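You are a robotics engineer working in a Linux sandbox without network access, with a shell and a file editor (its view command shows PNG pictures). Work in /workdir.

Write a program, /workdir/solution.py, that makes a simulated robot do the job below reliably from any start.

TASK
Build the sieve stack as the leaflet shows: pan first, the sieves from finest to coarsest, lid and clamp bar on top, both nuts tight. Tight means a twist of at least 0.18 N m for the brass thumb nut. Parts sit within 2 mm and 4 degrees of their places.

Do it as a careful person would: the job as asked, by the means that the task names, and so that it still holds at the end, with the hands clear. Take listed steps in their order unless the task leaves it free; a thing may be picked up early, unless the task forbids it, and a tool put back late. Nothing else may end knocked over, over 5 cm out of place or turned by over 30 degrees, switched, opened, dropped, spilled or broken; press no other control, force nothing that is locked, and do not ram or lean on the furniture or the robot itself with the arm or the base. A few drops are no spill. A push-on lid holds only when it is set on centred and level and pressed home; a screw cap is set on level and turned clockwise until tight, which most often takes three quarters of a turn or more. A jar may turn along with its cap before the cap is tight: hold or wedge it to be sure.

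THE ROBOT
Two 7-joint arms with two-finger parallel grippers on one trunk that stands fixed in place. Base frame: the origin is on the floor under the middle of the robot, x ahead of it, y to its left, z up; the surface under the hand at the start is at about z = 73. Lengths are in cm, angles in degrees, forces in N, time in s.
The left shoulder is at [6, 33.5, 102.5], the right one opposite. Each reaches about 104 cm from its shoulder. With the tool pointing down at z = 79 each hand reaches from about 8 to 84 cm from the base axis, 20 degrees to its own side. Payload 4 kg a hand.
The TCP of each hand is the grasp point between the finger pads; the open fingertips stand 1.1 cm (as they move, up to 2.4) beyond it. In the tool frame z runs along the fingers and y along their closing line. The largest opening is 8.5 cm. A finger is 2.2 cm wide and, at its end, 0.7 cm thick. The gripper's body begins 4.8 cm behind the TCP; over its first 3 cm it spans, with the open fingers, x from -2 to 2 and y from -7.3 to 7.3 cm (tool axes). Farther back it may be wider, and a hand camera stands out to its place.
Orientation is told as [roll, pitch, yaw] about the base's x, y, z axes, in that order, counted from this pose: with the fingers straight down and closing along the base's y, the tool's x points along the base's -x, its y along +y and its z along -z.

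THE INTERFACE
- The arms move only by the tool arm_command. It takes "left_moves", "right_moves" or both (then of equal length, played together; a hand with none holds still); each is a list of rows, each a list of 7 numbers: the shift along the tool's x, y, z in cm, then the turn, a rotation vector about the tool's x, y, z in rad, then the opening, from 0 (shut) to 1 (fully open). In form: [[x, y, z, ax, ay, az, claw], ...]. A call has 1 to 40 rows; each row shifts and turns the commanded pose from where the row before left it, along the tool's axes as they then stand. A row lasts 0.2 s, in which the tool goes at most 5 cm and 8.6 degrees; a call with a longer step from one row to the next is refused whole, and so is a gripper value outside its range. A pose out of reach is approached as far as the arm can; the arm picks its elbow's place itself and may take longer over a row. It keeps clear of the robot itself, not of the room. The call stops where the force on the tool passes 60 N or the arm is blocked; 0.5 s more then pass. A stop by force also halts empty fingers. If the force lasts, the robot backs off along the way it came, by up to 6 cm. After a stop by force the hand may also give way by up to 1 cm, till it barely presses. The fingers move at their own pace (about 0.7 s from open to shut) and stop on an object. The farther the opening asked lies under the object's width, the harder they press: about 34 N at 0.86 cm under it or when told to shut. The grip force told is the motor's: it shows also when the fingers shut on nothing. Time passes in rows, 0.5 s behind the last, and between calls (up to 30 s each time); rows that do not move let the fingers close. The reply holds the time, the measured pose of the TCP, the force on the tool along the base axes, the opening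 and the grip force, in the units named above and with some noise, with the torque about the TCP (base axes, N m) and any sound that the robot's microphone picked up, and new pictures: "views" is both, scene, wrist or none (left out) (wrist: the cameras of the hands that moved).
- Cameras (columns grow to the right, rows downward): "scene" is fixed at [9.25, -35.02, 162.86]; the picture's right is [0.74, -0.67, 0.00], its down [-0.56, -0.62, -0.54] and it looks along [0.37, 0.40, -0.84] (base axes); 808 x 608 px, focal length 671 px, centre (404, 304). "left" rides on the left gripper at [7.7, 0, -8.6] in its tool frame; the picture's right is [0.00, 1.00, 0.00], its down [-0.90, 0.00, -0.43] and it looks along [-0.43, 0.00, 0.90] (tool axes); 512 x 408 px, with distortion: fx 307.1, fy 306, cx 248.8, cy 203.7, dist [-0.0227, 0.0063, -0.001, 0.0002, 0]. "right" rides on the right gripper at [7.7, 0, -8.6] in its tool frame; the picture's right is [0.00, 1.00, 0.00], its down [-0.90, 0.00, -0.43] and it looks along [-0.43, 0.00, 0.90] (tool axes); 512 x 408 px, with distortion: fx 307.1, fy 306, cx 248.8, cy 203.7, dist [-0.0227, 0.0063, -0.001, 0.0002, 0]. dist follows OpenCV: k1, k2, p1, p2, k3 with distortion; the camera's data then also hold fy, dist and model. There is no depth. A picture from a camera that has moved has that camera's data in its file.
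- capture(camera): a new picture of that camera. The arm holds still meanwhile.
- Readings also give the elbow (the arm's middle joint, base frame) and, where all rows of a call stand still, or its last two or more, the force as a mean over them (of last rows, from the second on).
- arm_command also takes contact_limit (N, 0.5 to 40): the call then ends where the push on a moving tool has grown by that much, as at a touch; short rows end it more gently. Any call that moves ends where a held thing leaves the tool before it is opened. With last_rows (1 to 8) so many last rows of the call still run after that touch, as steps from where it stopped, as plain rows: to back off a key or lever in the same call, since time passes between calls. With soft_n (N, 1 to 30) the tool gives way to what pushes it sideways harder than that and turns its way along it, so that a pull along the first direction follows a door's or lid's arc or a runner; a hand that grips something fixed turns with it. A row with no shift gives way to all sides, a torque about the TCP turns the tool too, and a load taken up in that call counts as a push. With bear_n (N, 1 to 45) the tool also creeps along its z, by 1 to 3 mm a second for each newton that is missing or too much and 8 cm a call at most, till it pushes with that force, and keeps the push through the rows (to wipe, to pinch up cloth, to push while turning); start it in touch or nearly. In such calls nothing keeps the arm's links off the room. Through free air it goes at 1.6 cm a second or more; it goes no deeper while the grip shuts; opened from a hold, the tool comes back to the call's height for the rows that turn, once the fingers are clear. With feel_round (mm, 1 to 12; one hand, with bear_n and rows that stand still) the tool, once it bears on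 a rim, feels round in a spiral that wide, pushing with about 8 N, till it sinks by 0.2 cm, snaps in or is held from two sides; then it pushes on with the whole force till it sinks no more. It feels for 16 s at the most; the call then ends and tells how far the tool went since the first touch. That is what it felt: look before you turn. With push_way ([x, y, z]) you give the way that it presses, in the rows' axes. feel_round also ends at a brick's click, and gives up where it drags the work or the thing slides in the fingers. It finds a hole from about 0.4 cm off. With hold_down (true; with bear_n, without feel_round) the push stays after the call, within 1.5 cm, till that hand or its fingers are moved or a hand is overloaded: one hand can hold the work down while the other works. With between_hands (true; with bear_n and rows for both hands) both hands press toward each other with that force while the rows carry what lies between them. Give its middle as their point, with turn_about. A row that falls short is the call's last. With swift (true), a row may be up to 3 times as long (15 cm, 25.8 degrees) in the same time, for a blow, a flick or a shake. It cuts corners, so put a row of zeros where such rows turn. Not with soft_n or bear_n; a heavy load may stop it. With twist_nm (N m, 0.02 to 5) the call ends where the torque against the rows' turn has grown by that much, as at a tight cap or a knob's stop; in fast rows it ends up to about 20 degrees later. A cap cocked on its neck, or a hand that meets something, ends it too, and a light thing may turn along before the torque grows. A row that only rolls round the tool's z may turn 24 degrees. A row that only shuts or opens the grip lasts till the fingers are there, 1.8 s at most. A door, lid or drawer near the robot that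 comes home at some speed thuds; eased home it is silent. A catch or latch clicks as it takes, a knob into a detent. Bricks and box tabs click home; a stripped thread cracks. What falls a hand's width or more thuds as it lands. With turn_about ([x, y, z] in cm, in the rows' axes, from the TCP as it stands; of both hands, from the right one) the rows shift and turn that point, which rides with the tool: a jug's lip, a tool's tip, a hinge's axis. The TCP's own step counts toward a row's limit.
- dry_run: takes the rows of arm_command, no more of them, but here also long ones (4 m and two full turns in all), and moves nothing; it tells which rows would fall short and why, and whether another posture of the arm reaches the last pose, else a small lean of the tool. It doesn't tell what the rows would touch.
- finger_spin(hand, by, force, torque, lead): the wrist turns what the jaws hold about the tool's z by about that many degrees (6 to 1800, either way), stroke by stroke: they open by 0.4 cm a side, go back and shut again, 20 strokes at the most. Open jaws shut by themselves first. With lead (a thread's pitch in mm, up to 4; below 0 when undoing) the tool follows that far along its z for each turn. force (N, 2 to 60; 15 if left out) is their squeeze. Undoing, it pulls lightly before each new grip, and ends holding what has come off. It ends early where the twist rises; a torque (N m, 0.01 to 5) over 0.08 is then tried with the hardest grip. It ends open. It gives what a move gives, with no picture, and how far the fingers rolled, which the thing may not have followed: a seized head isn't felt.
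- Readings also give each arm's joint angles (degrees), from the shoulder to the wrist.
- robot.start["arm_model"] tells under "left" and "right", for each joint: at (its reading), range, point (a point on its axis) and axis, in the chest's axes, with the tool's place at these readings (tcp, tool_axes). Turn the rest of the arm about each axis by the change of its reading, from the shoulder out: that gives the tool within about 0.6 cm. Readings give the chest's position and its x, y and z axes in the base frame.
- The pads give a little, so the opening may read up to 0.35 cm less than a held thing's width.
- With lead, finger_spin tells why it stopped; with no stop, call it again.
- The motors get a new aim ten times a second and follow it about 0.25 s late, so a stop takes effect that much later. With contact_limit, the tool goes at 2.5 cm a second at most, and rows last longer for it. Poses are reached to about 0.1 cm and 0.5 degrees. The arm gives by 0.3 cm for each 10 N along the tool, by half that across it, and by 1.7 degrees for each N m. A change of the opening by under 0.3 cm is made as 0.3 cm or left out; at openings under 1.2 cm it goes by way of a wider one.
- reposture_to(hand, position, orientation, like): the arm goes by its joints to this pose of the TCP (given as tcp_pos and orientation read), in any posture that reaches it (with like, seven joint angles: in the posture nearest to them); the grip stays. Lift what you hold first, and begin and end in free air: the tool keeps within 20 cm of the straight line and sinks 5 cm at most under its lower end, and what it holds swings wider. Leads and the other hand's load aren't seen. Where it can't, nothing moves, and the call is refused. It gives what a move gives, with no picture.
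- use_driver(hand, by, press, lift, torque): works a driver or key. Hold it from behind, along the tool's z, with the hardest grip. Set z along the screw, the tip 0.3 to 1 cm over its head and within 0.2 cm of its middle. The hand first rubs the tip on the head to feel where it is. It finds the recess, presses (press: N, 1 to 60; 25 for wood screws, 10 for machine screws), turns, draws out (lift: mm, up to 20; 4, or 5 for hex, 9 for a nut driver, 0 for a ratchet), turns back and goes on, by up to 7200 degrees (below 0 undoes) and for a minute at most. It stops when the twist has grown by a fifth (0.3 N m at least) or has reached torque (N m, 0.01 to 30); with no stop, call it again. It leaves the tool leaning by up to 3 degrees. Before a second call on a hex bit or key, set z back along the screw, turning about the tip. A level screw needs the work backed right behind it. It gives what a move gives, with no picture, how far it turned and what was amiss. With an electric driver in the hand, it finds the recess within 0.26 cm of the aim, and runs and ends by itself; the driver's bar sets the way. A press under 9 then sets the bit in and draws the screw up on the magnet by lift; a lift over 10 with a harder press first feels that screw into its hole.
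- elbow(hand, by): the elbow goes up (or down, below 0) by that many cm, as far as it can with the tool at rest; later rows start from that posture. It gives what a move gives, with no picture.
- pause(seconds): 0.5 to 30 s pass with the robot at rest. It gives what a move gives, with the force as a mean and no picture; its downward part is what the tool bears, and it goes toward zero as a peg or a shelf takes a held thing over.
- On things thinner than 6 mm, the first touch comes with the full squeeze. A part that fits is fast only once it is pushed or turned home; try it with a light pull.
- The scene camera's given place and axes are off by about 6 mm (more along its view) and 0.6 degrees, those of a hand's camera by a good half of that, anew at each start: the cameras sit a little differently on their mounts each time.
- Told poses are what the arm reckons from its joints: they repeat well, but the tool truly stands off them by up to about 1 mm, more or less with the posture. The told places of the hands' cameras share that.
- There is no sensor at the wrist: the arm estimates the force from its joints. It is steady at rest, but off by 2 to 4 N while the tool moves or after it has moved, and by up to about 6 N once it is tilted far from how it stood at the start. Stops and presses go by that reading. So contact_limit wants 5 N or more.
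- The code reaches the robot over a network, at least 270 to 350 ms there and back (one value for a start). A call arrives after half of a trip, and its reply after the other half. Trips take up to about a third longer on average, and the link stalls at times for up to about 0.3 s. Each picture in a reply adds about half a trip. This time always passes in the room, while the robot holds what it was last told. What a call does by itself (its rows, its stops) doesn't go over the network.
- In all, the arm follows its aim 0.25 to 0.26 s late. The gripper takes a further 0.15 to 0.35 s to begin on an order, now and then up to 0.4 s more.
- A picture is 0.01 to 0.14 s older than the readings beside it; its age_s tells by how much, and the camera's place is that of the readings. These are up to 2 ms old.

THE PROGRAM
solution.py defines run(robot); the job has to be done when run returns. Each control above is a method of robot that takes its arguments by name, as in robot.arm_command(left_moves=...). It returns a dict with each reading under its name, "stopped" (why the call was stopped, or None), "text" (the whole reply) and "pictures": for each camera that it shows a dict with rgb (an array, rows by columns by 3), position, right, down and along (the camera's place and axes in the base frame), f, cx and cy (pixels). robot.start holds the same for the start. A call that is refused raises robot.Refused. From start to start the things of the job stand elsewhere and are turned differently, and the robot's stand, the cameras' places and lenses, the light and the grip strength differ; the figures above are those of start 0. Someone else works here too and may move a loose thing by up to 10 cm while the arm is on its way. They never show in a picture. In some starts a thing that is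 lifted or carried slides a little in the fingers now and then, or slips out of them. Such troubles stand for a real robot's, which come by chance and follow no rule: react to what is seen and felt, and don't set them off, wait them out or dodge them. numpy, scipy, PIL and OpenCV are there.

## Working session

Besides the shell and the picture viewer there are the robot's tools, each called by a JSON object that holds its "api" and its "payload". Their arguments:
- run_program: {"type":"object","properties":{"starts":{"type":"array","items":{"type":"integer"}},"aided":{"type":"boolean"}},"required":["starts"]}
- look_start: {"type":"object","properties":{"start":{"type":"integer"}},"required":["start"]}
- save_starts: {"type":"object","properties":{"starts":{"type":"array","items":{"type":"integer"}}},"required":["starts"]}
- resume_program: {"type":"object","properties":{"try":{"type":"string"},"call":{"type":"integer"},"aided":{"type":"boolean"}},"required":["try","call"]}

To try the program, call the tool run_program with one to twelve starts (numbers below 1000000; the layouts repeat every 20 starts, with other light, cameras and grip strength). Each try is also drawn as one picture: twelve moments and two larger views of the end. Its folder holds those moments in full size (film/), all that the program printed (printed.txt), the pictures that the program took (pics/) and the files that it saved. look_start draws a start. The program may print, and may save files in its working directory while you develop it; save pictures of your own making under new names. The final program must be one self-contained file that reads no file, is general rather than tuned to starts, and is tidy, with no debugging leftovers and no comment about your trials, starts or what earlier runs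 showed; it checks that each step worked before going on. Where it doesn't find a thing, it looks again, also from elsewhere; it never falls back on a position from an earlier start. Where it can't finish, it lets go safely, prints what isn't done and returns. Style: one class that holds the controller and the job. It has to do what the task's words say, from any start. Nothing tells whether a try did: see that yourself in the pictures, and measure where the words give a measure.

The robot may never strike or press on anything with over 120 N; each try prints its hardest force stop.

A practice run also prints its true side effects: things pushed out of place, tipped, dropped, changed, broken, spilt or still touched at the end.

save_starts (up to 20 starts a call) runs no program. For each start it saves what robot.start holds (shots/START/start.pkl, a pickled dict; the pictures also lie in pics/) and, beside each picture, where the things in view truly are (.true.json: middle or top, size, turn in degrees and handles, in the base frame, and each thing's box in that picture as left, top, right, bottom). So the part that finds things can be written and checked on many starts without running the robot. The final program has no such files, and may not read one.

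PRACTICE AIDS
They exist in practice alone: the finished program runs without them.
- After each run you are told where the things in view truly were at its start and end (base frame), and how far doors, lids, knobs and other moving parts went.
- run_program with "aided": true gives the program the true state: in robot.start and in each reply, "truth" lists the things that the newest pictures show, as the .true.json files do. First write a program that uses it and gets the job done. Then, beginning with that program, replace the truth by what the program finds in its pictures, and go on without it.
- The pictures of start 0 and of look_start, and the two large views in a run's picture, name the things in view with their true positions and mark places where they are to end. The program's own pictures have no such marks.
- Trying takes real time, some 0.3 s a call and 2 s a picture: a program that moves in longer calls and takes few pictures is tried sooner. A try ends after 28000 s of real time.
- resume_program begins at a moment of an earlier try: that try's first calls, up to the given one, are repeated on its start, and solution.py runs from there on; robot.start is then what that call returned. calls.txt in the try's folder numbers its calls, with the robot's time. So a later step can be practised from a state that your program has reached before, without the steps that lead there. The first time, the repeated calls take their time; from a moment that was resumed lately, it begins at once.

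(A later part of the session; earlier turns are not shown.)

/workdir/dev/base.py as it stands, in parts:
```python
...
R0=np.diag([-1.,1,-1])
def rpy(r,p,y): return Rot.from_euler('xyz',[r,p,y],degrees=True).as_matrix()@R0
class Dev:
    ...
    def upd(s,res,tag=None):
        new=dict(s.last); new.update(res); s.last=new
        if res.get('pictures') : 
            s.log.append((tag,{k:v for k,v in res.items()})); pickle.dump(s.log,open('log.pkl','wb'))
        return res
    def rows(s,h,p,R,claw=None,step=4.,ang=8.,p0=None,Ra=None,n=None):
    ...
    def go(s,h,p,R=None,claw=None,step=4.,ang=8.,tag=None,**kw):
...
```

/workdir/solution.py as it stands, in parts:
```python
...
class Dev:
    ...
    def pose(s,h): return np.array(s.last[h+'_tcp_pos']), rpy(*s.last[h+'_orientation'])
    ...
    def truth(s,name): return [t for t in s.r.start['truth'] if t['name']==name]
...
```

View /workdir/view/a.png

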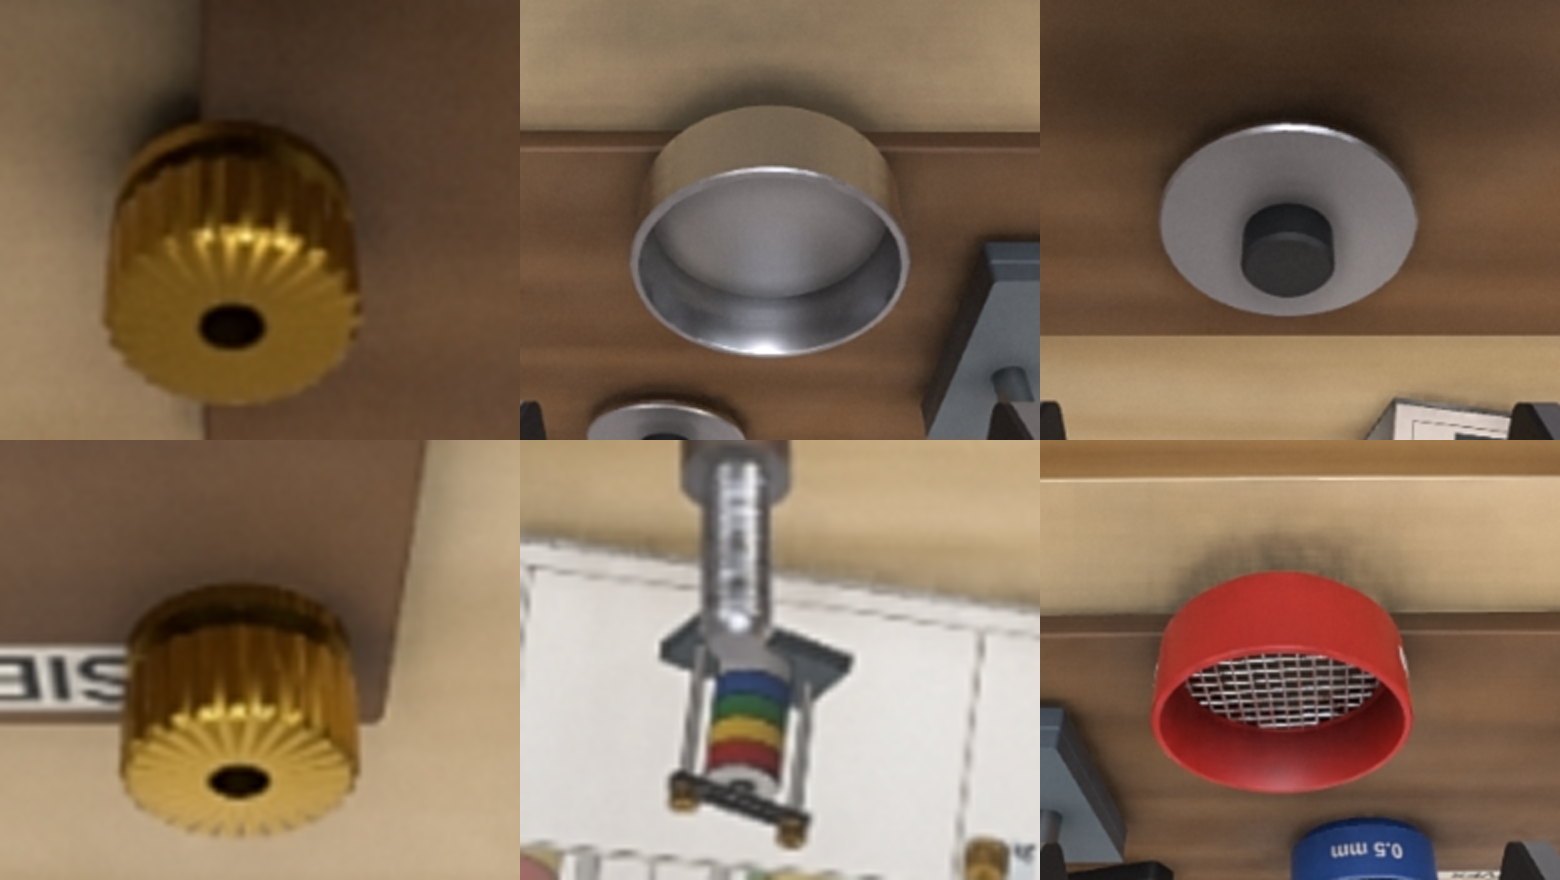

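View /workdir/view/b.png

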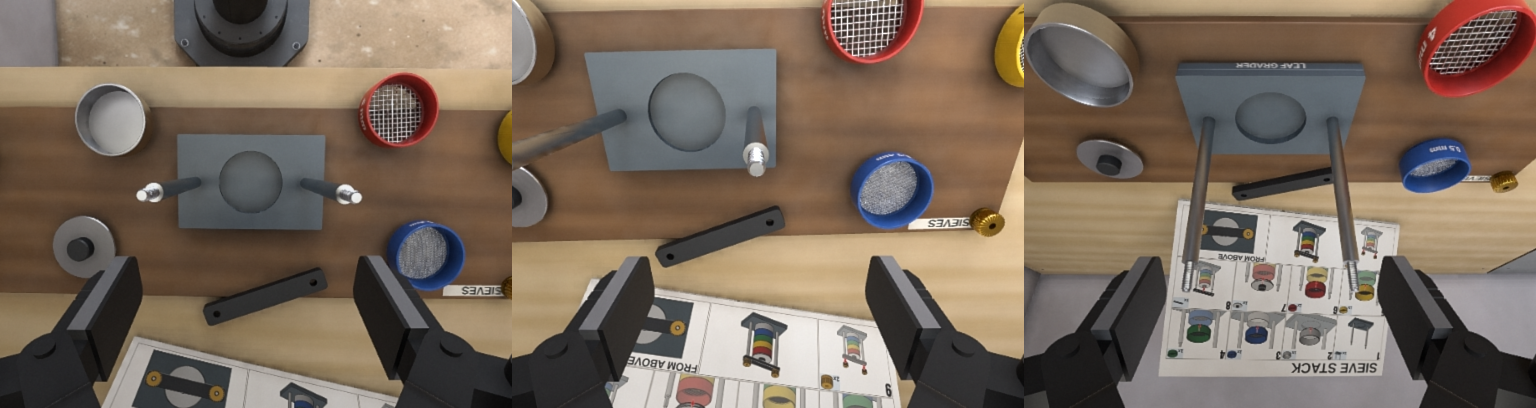

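```bash
cd /workdir && cat > dev/t1.py <<'EOF'
import sys; sys.path.insert(0,'dev')
from base import *
np.set_printoptions(precision=3,suppress=True,linewidth=160)
for i in range(0,20,3):
    s=pickle.load(open(f'shots/{i}/start.pkl','rb'))
    for h in('left','right'):
        p=s['pictures'][h]; R=rpy(*s[h+'_orientation']); t=np.array(s[h+'_tcp_pos'])
        Rc=np.array([p['right'],p['down'],p['along']]).T
        print(i,h,R.T@(p['position']-t),R.T@Rc[:,2],R.T@Rc[:,0],p['f'],p['fy'],p['cx'],p['cy'],p['dist'])
log=pickle.load(open('runs/002_start8/log.pkl','rb'))
print(log[3][1]['taken'], log[3][1]['pictures']['right'].keys())
EOF
python3 dev/t1.py
```

```text
0 left [ 7.67  0.05 -8.55] [-0.431  0.001  0.903] [-0.     1.    -0.001] 307.1 306.0 248.8 203.7 [-0.023  0.006 -0.001  0.     0.   ]
0 right [ 7.571 -0.09  -8.6  ] [-0.431 -0.     0.903] [-0.001  1.    -0.   ] 307.1 306.0 248.8 203.7 [-0.023  0.006 -0.001  0.     0.   ]
3 left [ 7.69 -0.05 -8.54] [-0.43  -0.     0.903] [0. 1. 0.] 307.1 306.0 248.8 203.7 [-0.023  0.006 -0.001  0.     0.   ]
3 right [ 7.725  0.086 -8.613] [-0.43  -0.     0.903] [0.001 1.    0.001] 307.1 306.0 248.8 203.7 [-0.023  0.006 -0.001  0.     0.   ]
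6 left [ 7.66  0.01 -8.55] [-0.43   0.001  0.903] [ 0.003  1.    -0.   ] 307.1 306.0 248.8 203.7 [-0.023  0.006 -0.001  0.     0.   ]
6 right [ 7.67 -0.07 -8.63] [-0.431  0.002  0.902] [ 0.003  1.    -0.001] 307.1 306.0 248.8 203.7 [-0.023  0.006 -0.001  0.     0.   ]
9 left [ 7.65   0.023 -8.55 ] [-0.431  0.002  0.903] [ 0.001  1.    -0.001] 307.1 306.0 248.8 203.7 [-0.023  0.006 -0.001  0.     0.   ]
9 right [ 7.57  -0.087 -8.59 ] [-0.431  0.001  0.902] [ 0.     1.    -0.001] 307.1 306.0 248.8 203.7 [-0.023  0.006 -0.001  0.     0.   ]
12 left [ 7.7   0.03 -8.54] [-0.43   0.     0.903] [ 0.  1. -0.] 307.1 306.0 248.8 203.7 [-0.023  0.006 -0.001  0.     0.   ]
12 right [ 7.58  -0.095 -8.62 ] [-0.43  -0.001  0.903] [-0.     1.     0.001] 307.1 306.0 248.8 203.7 [-0.023  0.006 -0.001  0.     0.   ]
15 left [ 7.675 -0.037 -8.523] [-0.431 -0.002  0.902] [-0.001  1.     0.001] 307.1 306.0 248.8 203.7 [-0.023  0.006 -0.001  0.     0.   ]
15 right [ 7.82  0.06 -8.61] [-0.43  -0.001  0.903] [-0.002  1.     0.   ] 307.1 306.0 248.8 203.7 [-0.023  0.006 -0.001  0.     0.   ]
18 left [ 7.72 -0.02 -8.53] [-0.429 -0.     0.903] [0.    1.    0.001] 307.1 306.0 248.8 203.7 [-0.023  0.006 -0.001  0.     0.   ]
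18 right [ 7.775  0.116 -8.614] [-0.43   0.     0.903] [-0.  1. -0.] 307.1 306.0 248.8 203.7 [-0.023  0.006 -0.001  0.     0.   ]
 dict_keys(['position', 'right', 'down', 'along', 'f', 'cx', 'cy', 'fy', 'dist', 'model', 'age_s', 'rgb'])
```

View /workdir/runs/002_start8/film.png

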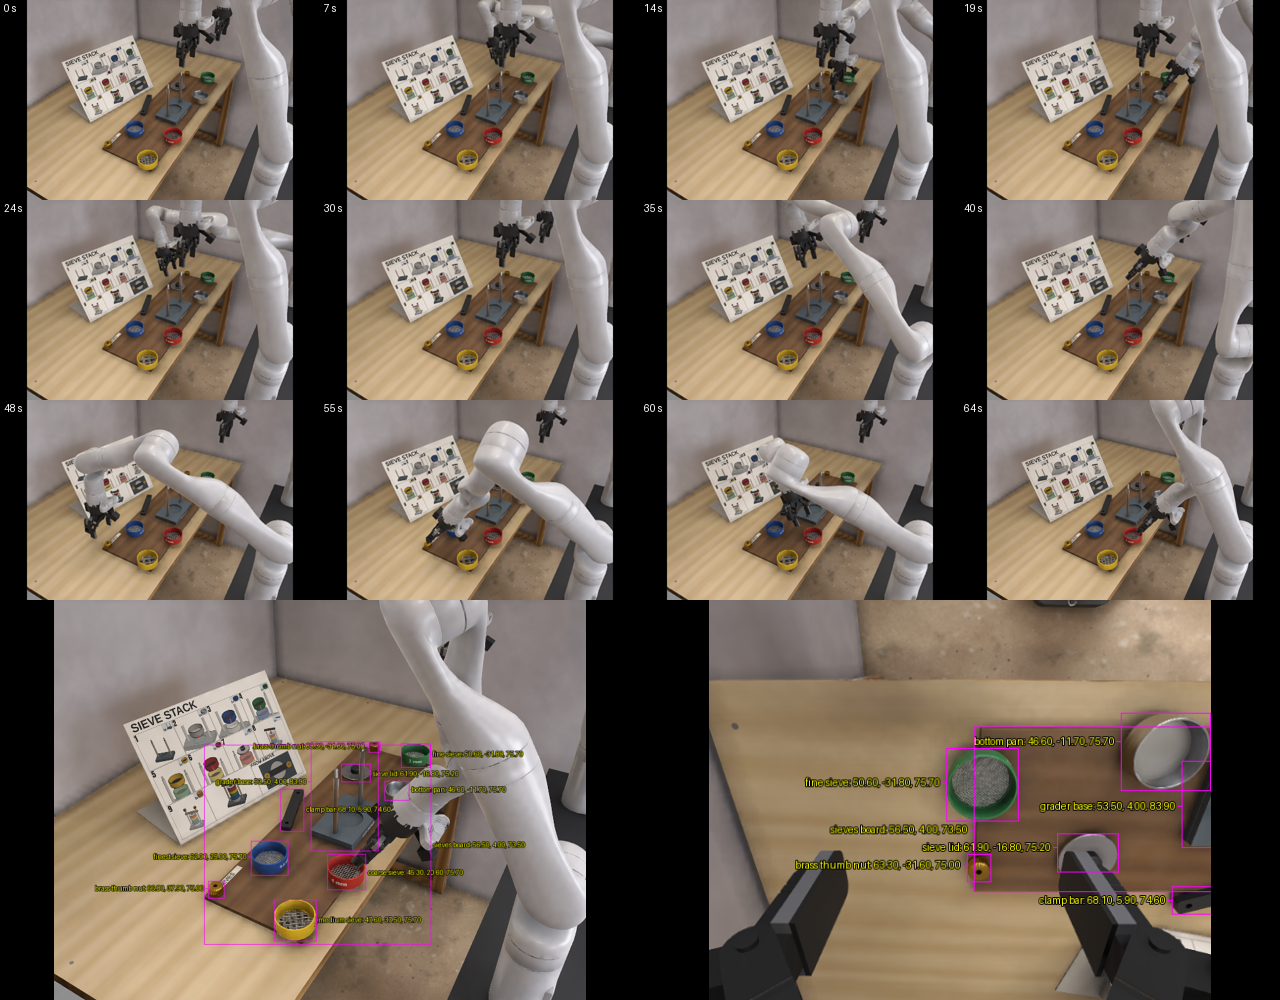

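```bash
cd /workdir && cat >> dev/base.py <<'EOF'
    def snap(s,h,tag=None,views='wrist'):
        return s.upd(s.r.arm_command(**{h+'_moves':[[0,0,0,0,0,0,s.claw[h]]]*2},views=views),tag)
    def grip(s,h,w,n=1):
        s.claw[h]=w/8.5
        r=s.upd(s.r.arm_command(**{h+'_moves':[[0,0,0,0,0,0,s.claw[h]]]*n})); print('grip',w,r[h+'_width'],r[h+'_grip_force'],r['time_s'],r[h+'_force']); return r
    def see(s,h,target,dist,R,tag=None,off=(0,0)):
        al=np.array([-.4306,0,.9026]); dn=np.array([-.9026,0,-.4306])
        p=np.array(target)-R@(np.array([7.7,0,-8.6])+dist*al+off[0]*dn)
        s.go(h,p,R,tag=tag); return s.snap(h,tag)
def ypr(yaw,pitch=0,roll=0): return Rot.from_euler('ZYX',[yaw,pitch,roll],degrees=True).as_matrix()@R0
EOF
cat > dev/e2.py <<'EOF'
def run(robot):
    d=Dev(robot)
    T={t['name']:np.array(t['centre']) for t in robot.start['truth']}
    B=T['grader base']
    for h,sg in (('left',1),('right',-1)):
        d.go(h,[40,sg*35,104],rpy(0,0,0))
    for h,sg in (('left',1),('right',-1)):
        for yaw in (0,60,120,180,240,120,30):
            d.go(h,[B[0]-3,B[1]+sg*2,98],ypr(sg*yaw),tag='roll'); d.snap(h,'roll')
        for dx,dy,dz,pi in ((-10,0,0,0),(-6,10*sg,0,0),(-8,0,6,0),(-12,0,0,-15),(-8,12*sg,-2,12)):
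            d.go(h,[B[0]+dx,B[1]+dy,98+dz],ypr(sg*20,pi),tag='shift'); d.snap(h,'shift')
        for w in (0,1,2,3,4,5,6,7,8.5):
            d.grip(h,w); d.snap(h,'fingers')
        d.go(h,[40,sg*35,104],rpy(0,0,0))
    h='right'
    print(robot.dry_run(left_moves=d.rows('left',np.array([35,10,100.]),ypr(-90,-60),step=40,ang=100))['text'])
    print(robot.dry_run(left_moves=d.rows('left',np.array([85,10,100.]),ypr(0,0),step=40,ang=100)))
    r=d.upd(robot.reposture_to(hand='left',position=[36,4,103],orientation=list(map(float,Rot.from_matrix(ypr(-70,-65)@R0).as_euler('xyz',degrees=True))))); print(r['text'])
    S=np.array([42,-13,106.])
    for name,off,z,w in (('fine sieve',3.88,76.9,3),('sieve lid',0,77,5),('bottom pan',3.88,76.9,3)):
        c=T[name]; R=ypr(0)
        p=np.array([c[0],c[1]-off,z])
        d.grip(h,w)
        d.go(h,p+[0,0,8],R); d.snap(h,'pre')
        d.go(h,p,R,step=1,contact_limit=8); d.snap(h,'at')
        d.grip(h,0); d.snap(h,'gripped')
        d.go(h,p+[0,0,8],R,step=2); d.snap(h,'held')
        d.go(h,S-[0,off,0],R); d.snap(h,'held'); d.snap('left','side')
        d.go(h,S-[0,off,0]+[0,0,5],R); d.snap('left','side')
        d.go(h,S-[0,off,0]+[0,0,10],R); d.snap('left','side')
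        d.go(h,p+[0,0,8],R); d.go(h,p+[0,0,.5],R,step=2); d.go(h,p-[0,0,.5],R,step=.2,contact_limit=6)
        d.grip(h,w); d.go(h,p+[0,0,8],R)
    d.go(h,[40,-25,95],ypr(0))
    for w in (8.5,3,1):
        d.grip(h,w)
        for yaw in (20,-70):
            d.go(h,[47,-26,96],ypr(yaw)); d.snap('left','hand')
EOF
cat dev/base.py dev/e2.py > solution.py
```

```text
(no output)
```

{"api": "run_program", "payload": {"starts": [8], "aided": true}}

```text
start 8: the program ran to its end; ended at 303 s after 170 calls; force stops 0; side effects: none; picture: runs/003_start8/film.png
truly, at the start (base frame, cm): bottom pan middle [46.6, -11.7, 75.7], turned 63.0 degrees; finest sieve middle [62.0, 25.0, 75.7], turned -86.0 degrees; fine sieve middle [50.6, -31.8, 75.7], turned 22.0 degrees; medium sieve middle [47.6, 37.5, 75.7], turned -58.0 degrees; coarse sieve middle [45.3, 20.6, 75.7], turned 4.0 degrees; sieve lid middle [61.9, -16.8, 75.2], turned -73.0 degrees; clamp bar middle [68.1, 5.9, 74.6], turned -70.0 degrees; brass thumb nut middle [66.8, 37.9, 75.0], turned -31.0 degrees; brass thumb nut middle [63.3, -31.6, 75.0], turned 90.0 degrees; grader base middle [53.5, 4.0, 83.9], turned -90.0 degrees; sieves board middle [56.5, 4.0, 73.5], turned -90.0 degrees
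truly, at the end (base frame, cm): bottom pan middle [46.4, -11.6, 75.7], turned 66.0 degrees; finest sieve middle [62.0, 25.0, 75.7], turned -86.0 degrees; fine sieve middle [50.6, -31.8, 75.7], turned 24.0 degrees; medium sieve middle [47.6, 37.5, 75.7], turned -58.0 degrees; coarse sieve middle [45.3, 20.6, 75.7], turned 4.0 degrees; sieve lid middle [61.9, -16.7, 75.2], turned -73.0 degrees; clamp bar middle [68.1, 5.9, 74.6], turned -70.0 degrees; brass thumb nut middle [66.8, 37.9, 75.0], turned -31.0 degrees; brass thumb nut middle [63.3, -31.6, 75.0], turned 90.0 degrees; grader base middle [53.5, 4.0, 83.9], turned -90.0 degrees; sieves board middle [56.5, 4.0, 73.5], turned -90.0 degrees
he row's line, as far along as the tool got
grip 0 0.43 26.9 246.4 [0.7, -0.1, 4.4]
 right t 249.5 err [-0.04 -0.02 -0.06] [ 0.1  0.1 -0.2] F [0.6, -0.1, -0.4] w 0.43 26.9 q [-16.7, 54.6, -71.0, 102.3, 56.5, 67.4, 107.2] None
 right t 253.0 err [-0.1   0.06  0.03] [-0.2 -0.4 -0. ] F [-1.3, -1.0, -0.9] w 0.43 26.8 q [-26.0, 37.2, -89.5, 89.1, 37.7, 90.4, 116.9] None
 right t 257.1 err [ 0.02 -0.07  0.09] [ 0.1  0.1 -0.1] F [-0.2, -1.3, 1.5] w 0.43 26.8 q [-25.1, 35.1, -90.4, 80.5, 35.3, 98.1, 120.2] None
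 right t 259.8 err [-0.05 -0.03  0.01] [ 0.1  0.2 -0. ] F [-0.8, -0.9, 0.0] w 0.43 26.6 q [-22.5, 32.9, -90.1, 71.4, 34.1, 105.6, 122.7] None
 right t 263.8 err [0.16 0.04 0.01] [-0.1 -0.1  0.4] F [-0.6, -3.3, 2.0] w 0.43 27.0 q [-16.6, 55.0, -71.5, 102.0, 57.1, 68.1, 107.4] None
 right t 265.4 err [-0.03 -0.05  0.05] [-0.2 -0.1 -0.2] F [0.6, -1.6, 1.4] w 0.43 27.0 q [-14.0, 61.2, -64.9, 105.6, 65.5, 61.0, 101.3] None
 right t 266.8 err [-0.03 -0.03  1.  ] [-0.1  0.  -0.2] F [0.1, -0.8, 3.1] w 0.43 27.0 q [-14.0, 61.3, -64.8, 105.5, 65.4, 60.9, 101.4] stopped in row 3 (right hand): the force on the tool changed by as much as was asked; the commanded pose now lies on the row's line, as far along as the tool got
grip 3 3.01 0.0 268.4 [0.4, 0.5, 2.2]
 right t 269.8 err [ 0.03 -0.05  0.04] [-0.1 -0.1 -0.2] F [0.5, -1.1, 0.0] w 3.01 0.1 q [-16.5, 54.5, -70.9, 102.2, 56.5, 67.6, 107.2] None
 right t 271.4 err [ 0.05 -0.06 -0.05] [ 0.3 -0.1  0.3] F [-0.3, -1.8, -0.6] w 3.01 0.1 q [-41.3, 42.8, -89.3, 110.5, 44.7, 74.3, 117.9] None
grip 8.5 8.51 0.0 273.4 [0.1, -2.3, 0.0]
 right t 274.8 err [ 0.03 -0.04 -0.06] [-0.   0.1  0.1] F [0.6, -1.2, 2.1] w 8.51 0.1 q [-36.4, 51.1, -89.1, 97.7, 51.3, 84.6, 141.0] None
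 right t 279.4 err [-0.03 -0.01 -0.04] [ 0.1 -0.2 -0.1] F [0.4, -0.9, 0.5] w 8.51 0.1 q [-32.9, 35.3, -67.3, 98.1, 34.6, 70.2, 66.9] None
grip 3 3.01 0.1 282.4 [0.8, -0.5, -0.3]
 right t 285.7 err [0.02 0.06 0.04] [ 0.  -0.1 -0.1] F [0.8, -1.3, 3.5] w 3.01 0.0 q [-36.4, 50.8, -89.0, 97.7, 51.2, 84.3, 140.9] None
 right t 290.3 err [ 0.01 -0.04 -0.16] [0.1 0.4 0.2] F [-0.6, -2.3, -0.4] w 3.01 0.1 q [-32.8, 36.2, -67.8, 97.7, 35.1, 71.0, 66.7] None
grip 1 1.01 0.0 293.3 [-0.6, -2.2, -0.3]
 right t 296.5 err [-0.03 -0.05  0.03] [ 0.3 -0.1 -0.3] F [-0.4, -1.6, 2.5] w 1.01 0.1 q [-36.8, 50.6, -88.9, 98.0, 50.9, 83.8, 141.0] None
 right t 301.1 err [-0.05  0.02 -0.04] [-0.4 -0.   0.2] F [-0.6, -1.1, 0.6] w 1.01 0.0 q [-32.4, 35.4, -67.2, 98.0, 34.8, 70.6, 66.8] None
```

```bash
cd /workdir; grep -v '^roll\|^shift\|^left_\|^right_\|^chest' runs/003_start8/printed.txt | sed 's/q \[.*\] //' | sed -n '22,66p' | cut -c1-330; cat > dev/t2.py <<'EOF'
import sys; sys.path.insert(0,'dev')
from base import *
np.set_printoptions(precision=3,suppress=True,linewidth=160)
log=pickle.load(open('runs/003_start8/log.pkl','rb'))
for i,(tag,s) in enumerate(log):
    for h,p in s['pictures'].items():
        R=rpy(*s[h+'_orientation']); t=np.array(s[h+'_tcp_pos'])
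        Rc=np.array([p['right'],p['down'],p['along']]).T
        if tag in('roll','shift'): print(i,tag,h,R.T@(p['position']-t),R.T@Rc[:,2],R.T@Rc[:,0],(p['position']-t)-R@[7.7,0,-8.6])
print([(i,t) for i,(t,s) in enumerate(log) if i>40])
side=[s['pictures']['left']['rgb'][...,::-1] for t,s in log if t=='side']
hand=[s['pictures']['left']['rgb'][...,::-1] for t,s in log if t=='hand']
held=[s['pictures']['right']['rgb'][...,::-1] for t,s in log if t=='held']
cv2.imwrite('view/a.png',np.vstack([np.hstack([side[0],side[3],side[6]]),np.hstack([held[0],held[2],held[4]]),np.hstack([hand[0],hand[1],hand[5]])]))
EOF
python3 dev/t2.py
```

```text
 right t 146.6 err [ 0.04 -0.03  0.09] [-0.1 -0.   0.3] F [0.5, -0.2, -0.6] w 8.48 0.0 None
every row is in reach
{'stopped': None, 'text': 'left hand would fall short: row 2 (row 2: joint 4 at its end (1 is at the shoulder); short by 15.4 cm and 0.0 degrees; no clear posture reaches the last pose from here)', 'left hand would fall short': 'row 2 (row 2: joint 4 at its end (1 is at the shoulder); short by 15.4 cm and 0.0 degrees; no clear p
time_s: 158.3
grip 3 3.04 0.0 159.9 [0.6, -0.7, 1.3]
 right t 162.1 err [-0.07 -0.03 -0.06] [0.1 0.1 0.2] F [1.2, 1.0, 1.8] w 3.04 0.1 None
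 right t 167.5 err [ 0.    0.07 -0.06] [ 0.   0.1 -0.3] F [1.6, -0.8, 2.2] w 3.01 0.0 None
grip 0 0.65 28.6 170.5 [-0.8, 0.8, 13.0]
 right t 173.5 err [-0.05 -0.17 -0.56] [-0.7  0.5 -0.3] F [1.6, -0.8, 0.4] w 0.43 26.6 None
 right t 177.3 err [-0.17  0.11 -0.04] [-0.2 -0.1  0.2] F [-0.3, -1.1, -1.7] w 0.43 26.8 None
 right t 181.3 err [0.01 0.03 0.06] [ 0.  -0.2  0.1] F [0.1, -1.9, -1.5] w 0.43 26.4 None
 right t 183.9 err [ 0.02 -0.03 -0.03] [-0.1  0.2 -0.3] F [1.4, -1.1, 0.6] w 0.43 26.6 None
 right t 188.1 err [0.18 0.07 0.02] [ 0.  -0.1  0.1] F [1.2, -0.4, 2.1] w 0.43 27.0 None
 right t 189.7 err [0.04 0.01 0.41] [ 0.2 -0.1  0.3] F [-0.5, -2.2, 10.8] w 0.43 27.1 None
 right t 191.3 err [0.06 0.15 1.44] [ 0.5 -0.2  0.6] F [-0.7, 0.2, 3.3] w 0.43 26.2 stopped in row 4 (right hand): the force on the tool changed by as much as was asked; the commanded pose now lies on the row's line, as far along as the tool got
grip 3 3.01 0.1 192.7 [0.0, 1.0, 0.3]
 right t 194.0 err [ 0.   -0.03  0.09] [ 0.1 -0.2  0.1] F [-0.4, -1.7, 0.8] w 3.01 0.1 None
grip 5 5.0 0.1 195.7 [-0.7, -1.5, 1.7]
 right t 197.7 err [ 0.01  0.02 -0.09] [-0.3  0.3  0. ] F [-0.4, -1.5, -0.6] w 5.0 0.1 None
 right t 203.1 err [-0.02 -0.05  0.18] [ 0.1  0.2 -0.2] F [-0.4, -1.1, 6.5] w 5.0 0.3 None
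grip 0 2.75 29.6 206.9 [-0.9, -1.5, 9.6]
 right t 209.9 err [-0.06 -0.17 -0.42] [0.2 0.4 0.1] F [1.4, -2.4, 1.4] w 2.75 29.1 None
 right t 214.5 err [ 0.06  0.02 -0.09] [-0.1 -0.1  0.1] F [-0.2, -1.2, 0.4] w 2.75 29.4 None
 right t 218.8 err [0.09 0.02 0.02] [-0.1  0.2 -0.4] F [-0.1, -0.7, 1.0] w 2.75 29.4 None
 right t 221.4 err [-0.05 -0.04  0.  ] [0.1 0.1 0.2] F [-0.8, -1.3, -0.6] w 2.75 29.1 None
 right t 226.4 err [ 0.1  -0.01  0.19] [ 0.1 -0.1  0.2] F [0.2, -1.1, 1.0] w 2.75 29.3 None
 right t 228.7 err [-0.02  0.09 -0.01] [0.1 0.  0.2] F [-0.3, -3.2, 3.1] w 2.75 28.8 None
 right t 230.3 err [-0.02  0.1   0.99] [ 0.1 -0.  -0.3] F [0.3, -1.7, 3.8] w 2.75 29.8 stopped in row 3 (right hand): the force on the tool changed by as much as was asked; the commanded pose now lies on the row's line, as far along as the tool got
grip 5 4.97 0.2 231.8 [0.6, -1.7, 3.3]
 right t 233.2 err [0.   0.07 0.02] [ 0.1 -0.1  0.3] F [1.2, -1.3, 2.1] w 4.97 0.0 None
grip 3 2.95 0.0 234.6 [1.2, -1.3, 2.0]
 right t 237.1 err [ 0.1 -0.   0. ] [-0.3  0.1 -0.2] F [-0.7, -1.6, -0.8] w 2.95 0.0 None
 right t 243.4 err [-0.01 -0.01  0.41] [ 0.1  0.1 -0.1] F [-1.3, -1.0, 4.4] w 2.95 0.2 stopped in row 8 (right hand): the force on the tool changed by as much as was asked; the commanded pose now lies on the row's line, as far along as the tool got
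grip 0 0.43 26.9 246.4 [0.7, -0.1, 4.4]
 right t 249.5 err [-0.04 -0.02 -0.06] [ 0.1  0.1 -0.2] F [0.6, -0.1, -0.4] w 0.43 26.9 None
 right t 253.0 err [-0.1   0.06  0.03] [-0.2 -0.4 -0. ] F [-1.3, -1.0, -0.9] w 0.43 26.8 None
 right t 257.1 err [ 0.02 -0.07  0.09] [ 0.1  0.1 -0.1] F [-0.2, -1.3, 1.5] w 0.43 26.8 None
 right t 259.8 err [-0.05 -0.03  0.01] [ 0.1  0.2 -0. ] F [-0.8, -0.9, 0.0] w 0.43 26.6 None
 right t 263.8 err [0.16 0.04 0.01] [-0.1 -0.1  0.4] F [-0.6, -3.3, 2.0] w 0.43 27.0 None
 right t 265.4 err [-0.03 -0.05  0.05] [-0.2 -0.1 -0.2] F [0.6, -1.6, 1.4] w 0.43 27.0 None
 right t 266.8 err [-0.03 -0.03  1.  ] [-0.1  0.  -0.2] F [0.1, -0.8, 3.1] w 0.43 27.0 stopped in row 3 (right hand): the force on the tool changed by as much as was asked; the commanded pose now lies on the row's line, as far along as the tool got
grip 3 3.01 0.0 268.4 [0.4, 0.5, 2.2]
 right t 269.8 err [ 0.03 -0.05  0.04] [-0.1 -0.1 -0.2] F [0.5, -1.1, 0.0] w 3.01 0.1 None
 right t 271.4 err [ 0.05 -0.06 -0.05] [ 0.3 -0.1  0.3] F [-0.3, -1.8, -0.6] w 3.01 0.1 None
grip 8.5 8.51 0.0 273.4 [0.1, -2.3, 0.0]
0 roll left [ 7.685  0.025 -8.533] [-0.43   0.001  0.903] [ 0.001  1.    -0.001] [ 0.015  0.025 -0.067]
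1 roll left [ 7.647  0.014 -8.55 ] [-0.431  0.001  0.903] [ 0.002  1.    -0.   ] [ 0.014  0.053 -0.05 ]
2 roll left [ 7.633 -0.005 -8.547] [-0.43   0.001  0.903] [ 0.002  1.    -0.   ] [-0.03   0.06  -0.053]
3 roll left [ 7.695 -0.022 -8.577] [-0.43  -0.     0.903] [0. 1. 0.] [-0.005  0.022 -0.023]
4 roll left [ 7.704 -0.033 -8.567] [-0.432  0.     0.902] [ 0.001  1.    -0.   ] [-0.026  0.02  -0.033]
5 roll left [ 7.647 -0.037 -8.563] [-0.43   0.002  0.903] [ 0.001  1.    -0.002] [ 0.006  0.065 -0.037]
6 roll left [ 7.675  0.046 -8.56 ] [-0.43   0.     0.903] [ 0.001  1.    -0.   ] [-0.001  0.052 -0.04 ]
7 shift left [ 7.664  0.026 -8.58 ] [-0.429  0.     0.903] [0.002 1.    0.   ] [ 0.025  0.037 -0.02 ]
8 shift left [ 7.658  0.044 -8.553] [-0.429  0.001  0.903] [ 0.001  1.    -0.001] [ 0.024  0.056 -0.047]
9 shift left [ 7.681  0.01  -8.553] [-0.429  0.     0.903] [0. 1. 0.] [ 0.014  0.016 -0.047]
10 shift left [ 7.698  0.076 -8.509] [-0.43   0.     0.903] [0.001 1.    0.   ] [-0.003  0.079 -0.088]
11 shift left [ 7.658  0.037 -8.555] [-0.43  -0.     0.903] [0.001 1.    0.001] [ 0.017  0.046 -0.053]
21 roll right [ 7.57  -0.06  -8.643] [-0.43   0.     0.903] [0.001 1.    0.   ] [ 0.13  -0.06   0.043]
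22 roll right [ 7.59   0.083 -8.646] [-0.43  -0.     0.903] [0.001 1.    0.001] [ 0.126 -0.054  0.047]
23 roll right [ 7.71   0.125 -8.627] [-0.431  0.     0.902] [0.002 1.    0.   ] [ 0.113 -0.053  0.027]
24 roll right [ 7.781  0.056 -8.613] [-0.43   0.001  0.903] [ 0.001  1.    -0.001] [ 0.08  -0.056  0.013]
25 roll right [ 7.801 -0.067 -8.63 ] [-0.431  0.002  0.902] [ 0.001  1.    -0.001] [ 0.109 -0.053  0.03 ]
26 roll right [ 7.674  0.106 -8.62 ] [-0.431 -0.     0.902] [0. 1. 0.] [ 0.078 -0.076  0.02 ]
27 roll right [ 7.579 -0.006 -8.617] [-0.429  0.     0.903] [0.001 1.    0.   ] [ 0.102 -0.066  0.017]
28 shift right [ 7.575 -0.035 -8.647] [-0.43  -0.     0.903] [0.002 1.    0.001] [ 0.106 -0.076  0.047]
29 shift right [ 7.562 -0.01  -8.607] [-0.43  -0.     0.903] [0.002 1.    0.001] [ 0.126 -0.056  0.007]
30 shift right [ 7.597 -0.001 -8.617] [-0.43   0.     0.903] [0.002 1.    0.001] [ 0.096 -0.036  0.017]
31 shift right [ 7.567 -0.006 -8.584] [-0.429  0.     0.903] [0.001 1.    0.   ] [ 0.122 -0.051  0.02 ]
32 shift right [ 7.597 -0.061 -8.68 ] [-0.43   0.     0.903] [0.001 1.    0.   ] [ 0.089 -0.098  0.057]
[(41, 'fingers'), (42, 'pre'), (43, 'at'), (44, 'gripped'), (45, 'held'), (46, 'held'), (47, 'side'), (48, 'side'), (49, 'side'), (50, 'pre'), (51, 'at'), (52, 'gripped'), (53, 'held'), (54, 'held'), (55, 'side'), (56, 'side'), (57, 'side'), (58, 'pre'), (59, 'at'), (60, 'gripped'), (61, 'held'), (62, 'held'), (63, 'side'), (64, 'side'), (65, 'side'), (66, 'hand'), (67, 'hand'), (68, 'hand'), (69, 'hand'), (70, 'hand'), (71, 'hand')]
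```

View /workdir/view/a.png

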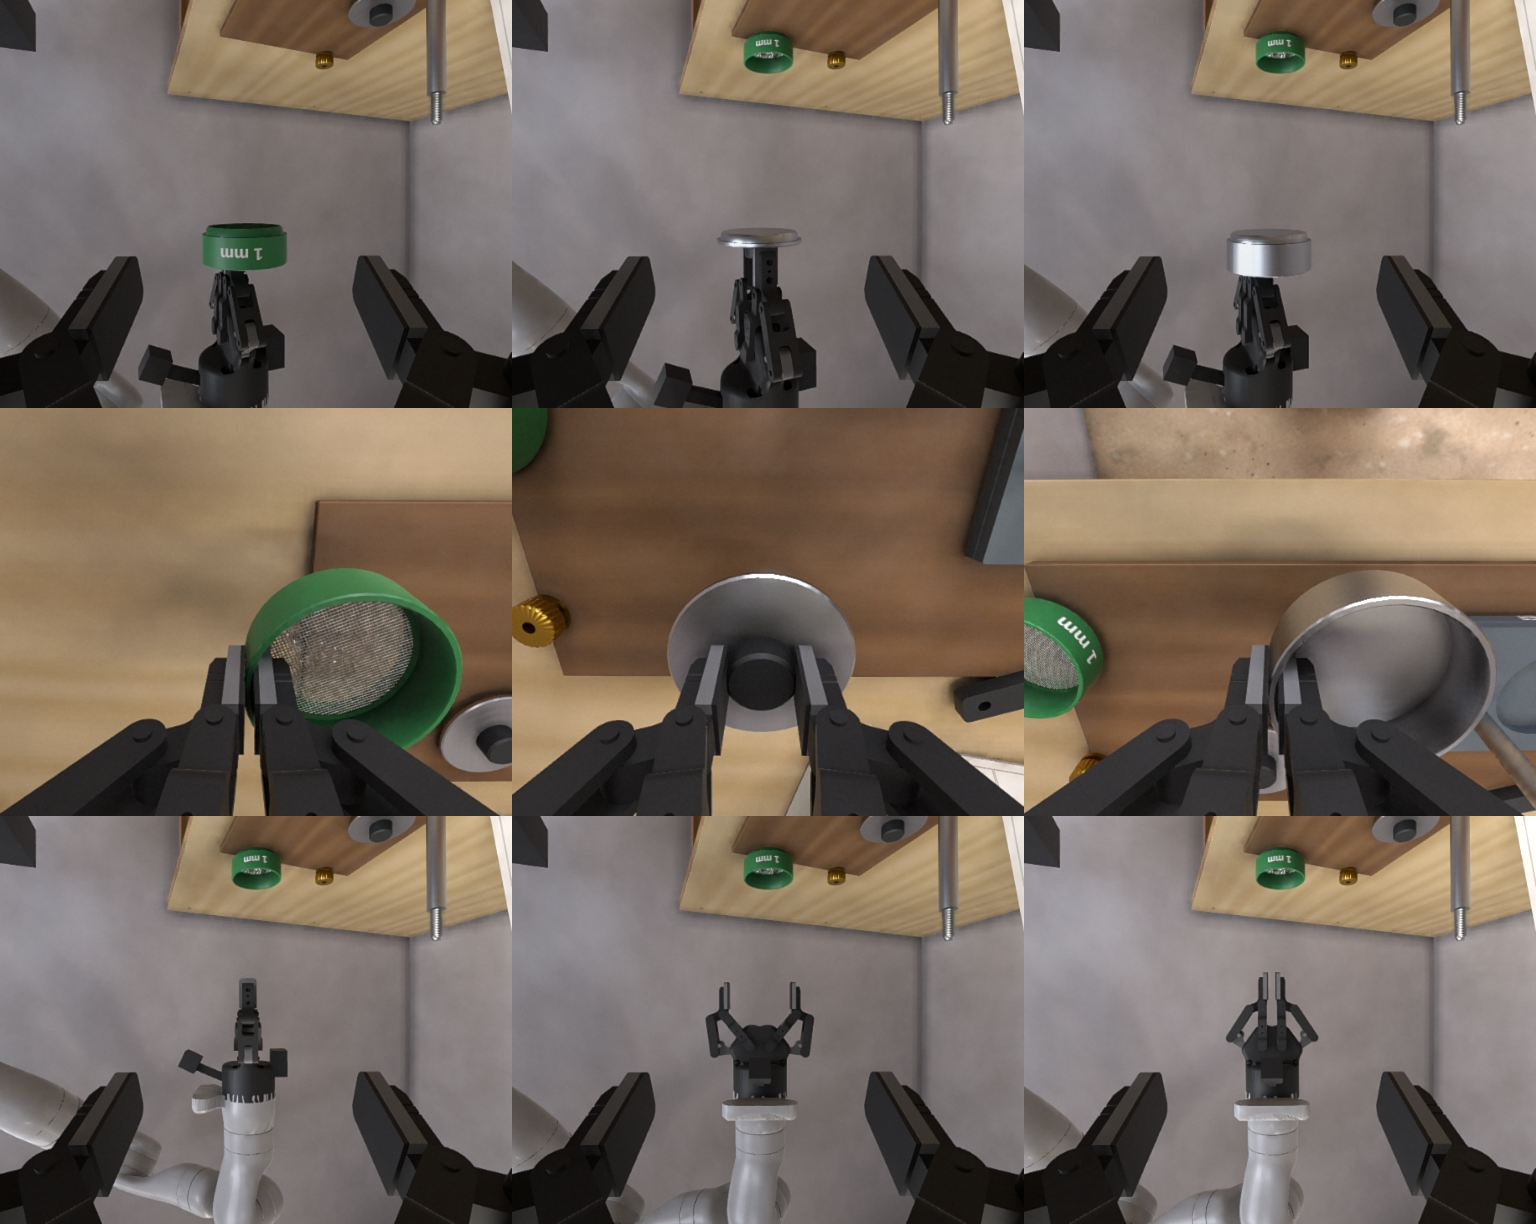

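```bash
cd /workdir && cat > dev/geo.py <<'EOF'
import sys; sys.path.insert(0,'dev')
from base import *
np.set_printoptions(precision=3,suppress=True,linewidth=160)
def proj(p,X):
    Rc=np.array([p['right'],p['down'],p['along']]).T
    c=(X-p['position'])@Rc; x=c[...,0]/c[...,2]; y=c[...,1]/c[...,2]
    k1,k2,p1,p2,k3=p.get('dist',np.zeros(5)); r=x*x+y*y; g=1+k1*r+k2*r*r
    return np.stack([p['f']*(x*g+2*p1*x*y+p2*(r+2*x*x))+p['cx'],p.get('fy',p['f'])*(y*g+p1*(r+2*y*y)+2*p2*x*y)+p['cy']],-1)
def rect(p,o,a,b,ra,rb,s=25,grid=1,gain=1):
    A,Bv=np.meshgrid(np.arange(ra[0],ra[1],1/s),np.arange(rb[0],rb[1],1/s))
    uv=proj(p,o+A[...,None]*a+Bv[...,None]*b).astype(np.float32)
    im=cv2.remap(np.ascontiguousarray(p['rgb'][...,::-1]),uv[...,0],uv[...,1],cv2.INTER_CUBIC)
    im=(255*(im/255.)**(1/gain)).astype(np.uint8)
    ov=im.copy()
    for x in np.arange(math.ceil(ra[0]),ra[1],grid):
        u=int(round((x-ra[0])*s)); cv2.line(ov,(u,0),(u,im.shape[0]),(255,255,0),1)
    for y in np.arange(math.ceil(rb[0]),rb[1],grid):
        v=int(round((y-rb[0])*s)); cv2.line(ov,(0,v),(im.shape[1],v),(255,255,0),1)
    im=cv2.addWeighted(im,.75,ov,.25,0)
    for x in np.arange(math.ceil(ra[0]),ra[1],2*grid): cv2.putText(im,'%g'%x,(int((x-ra[0])*s)-4,12),0,.4,(0,0,255),1)
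    for y in np.arange(math.ceil(rb[0]),rb[1],2*grid): cv2.putText(im,'%g'%y,(0,int((y-rb[0])*s)+4),0,.4,(0,0,255),1)
    return im
EOF
cat > dev/t3.py <<'EOF'
from geo import *
log=pickle.load(open('runs/003_start8/log.pkl','rb'))
out=[]
for i,ax in ((66,0),(67,1),(69,1),(71,1)):
    s=log[i][1]; R=rpy(*s['right_orientation']); t=np.array(s['right_tcp_pos'])
    out.append(rect(s['pictures']['left'],t,R[:,ax],R[:,2],(-8,12) if ax==0 else (-8,8),(-24,4),s=22,gain=1.8))
cv2.imwrite('view/a.png',np.hstack(out))
EOF
python3 dev/t3.py
```

```text
(no output)
```

View /workdir/view/a.png

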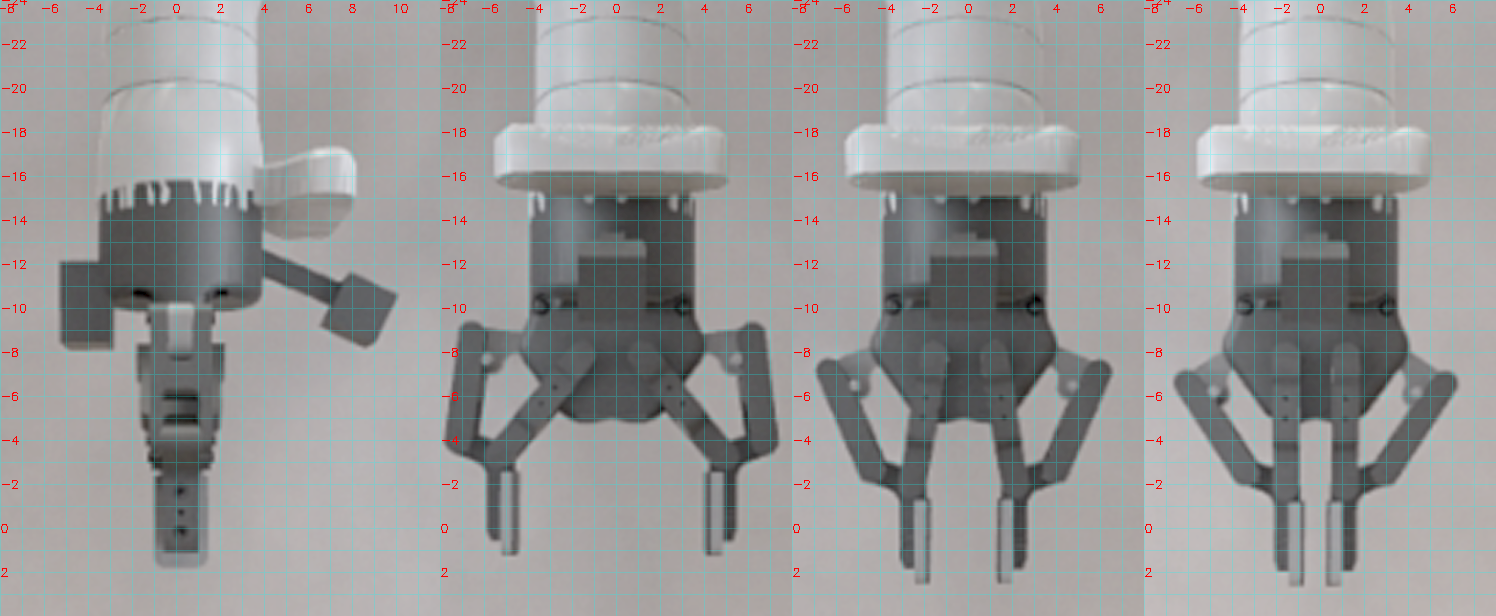

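```bash
cd /workdir
cat > dev/t4.py <<'EOF'
from geo import *
log=pickle.load(open('runs/003_start8/log.pkl','rb'))
out=[]
for i,off in ((47,3.88),(55,0),(63,3.88)):
    s=log[i][1]; R=rpy(*s['right_orientation']); t=np.array(s['right_tcp_pos'])+R[:,1]*off
    p=s['pictures']['left']; v=t-p['position']; a=np.cross(v,[0,0,1.]); a/=np.linalg.norm(a)
    print(t,p['position'])
    out.append(rect(p,t,a,R[:,2],(-5,5),(-2,4),s=50,gain=1.3))
s=log[47][1]; p=s['pictures']['left']; t=np.array([53.5,-2.5,0]);v=t-p['position']; a=np.cross(v,[0,0,1.]); a/=np.linalg.norm(a)
o2=[rect(p,t,a,np.array([0,0,-1.]),(-2.5,2.5),(-95,-89),s=50)]
l2=pickle.load(open('runs/002_start8/log.pkl','rb'))
p=l2[13][1]['pictures']['left']; t=np.array([53.5,10.5,0]); o2.append(rect(p,t,np.array([0,1.,0]),np.array([0,0,-1.]),(-2.5,2.5),(-95,-89),s=50))
p=log[55][1]['pictures']['left']; t=np.array([63.3,-31.6,0]);v=t-p['position']; a=np.cross(v,[0,0,1.]); a/=np.linalg.norm(a); o2.append(rect(p,t,a,np.array([0,0,-1.]),(-2.5,2.5),(-78,-72),s=50))
p=l2[14][1]['pictures']['left']; o2.append(rect(p,np.array([48,4,0.]),np.array([0,1.,0]),np.array([0,0,-1.]),(-9.5,5.5),(-78,-72),s=50))
cv2.imwrite('view/a.png',np.vstack([np.hstack(out),np.hstack(o2)]))
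EOF
python3 dev/t4.py
```

```text
[ 41.816 -12.93  105.903] [32.28 14.4  99.57]
[ 42.05 -12.98 105.92] [32.27 14.42 99.57]
[ 41.94  -12.94  105.976] [32.27 14.42 99.57]
```

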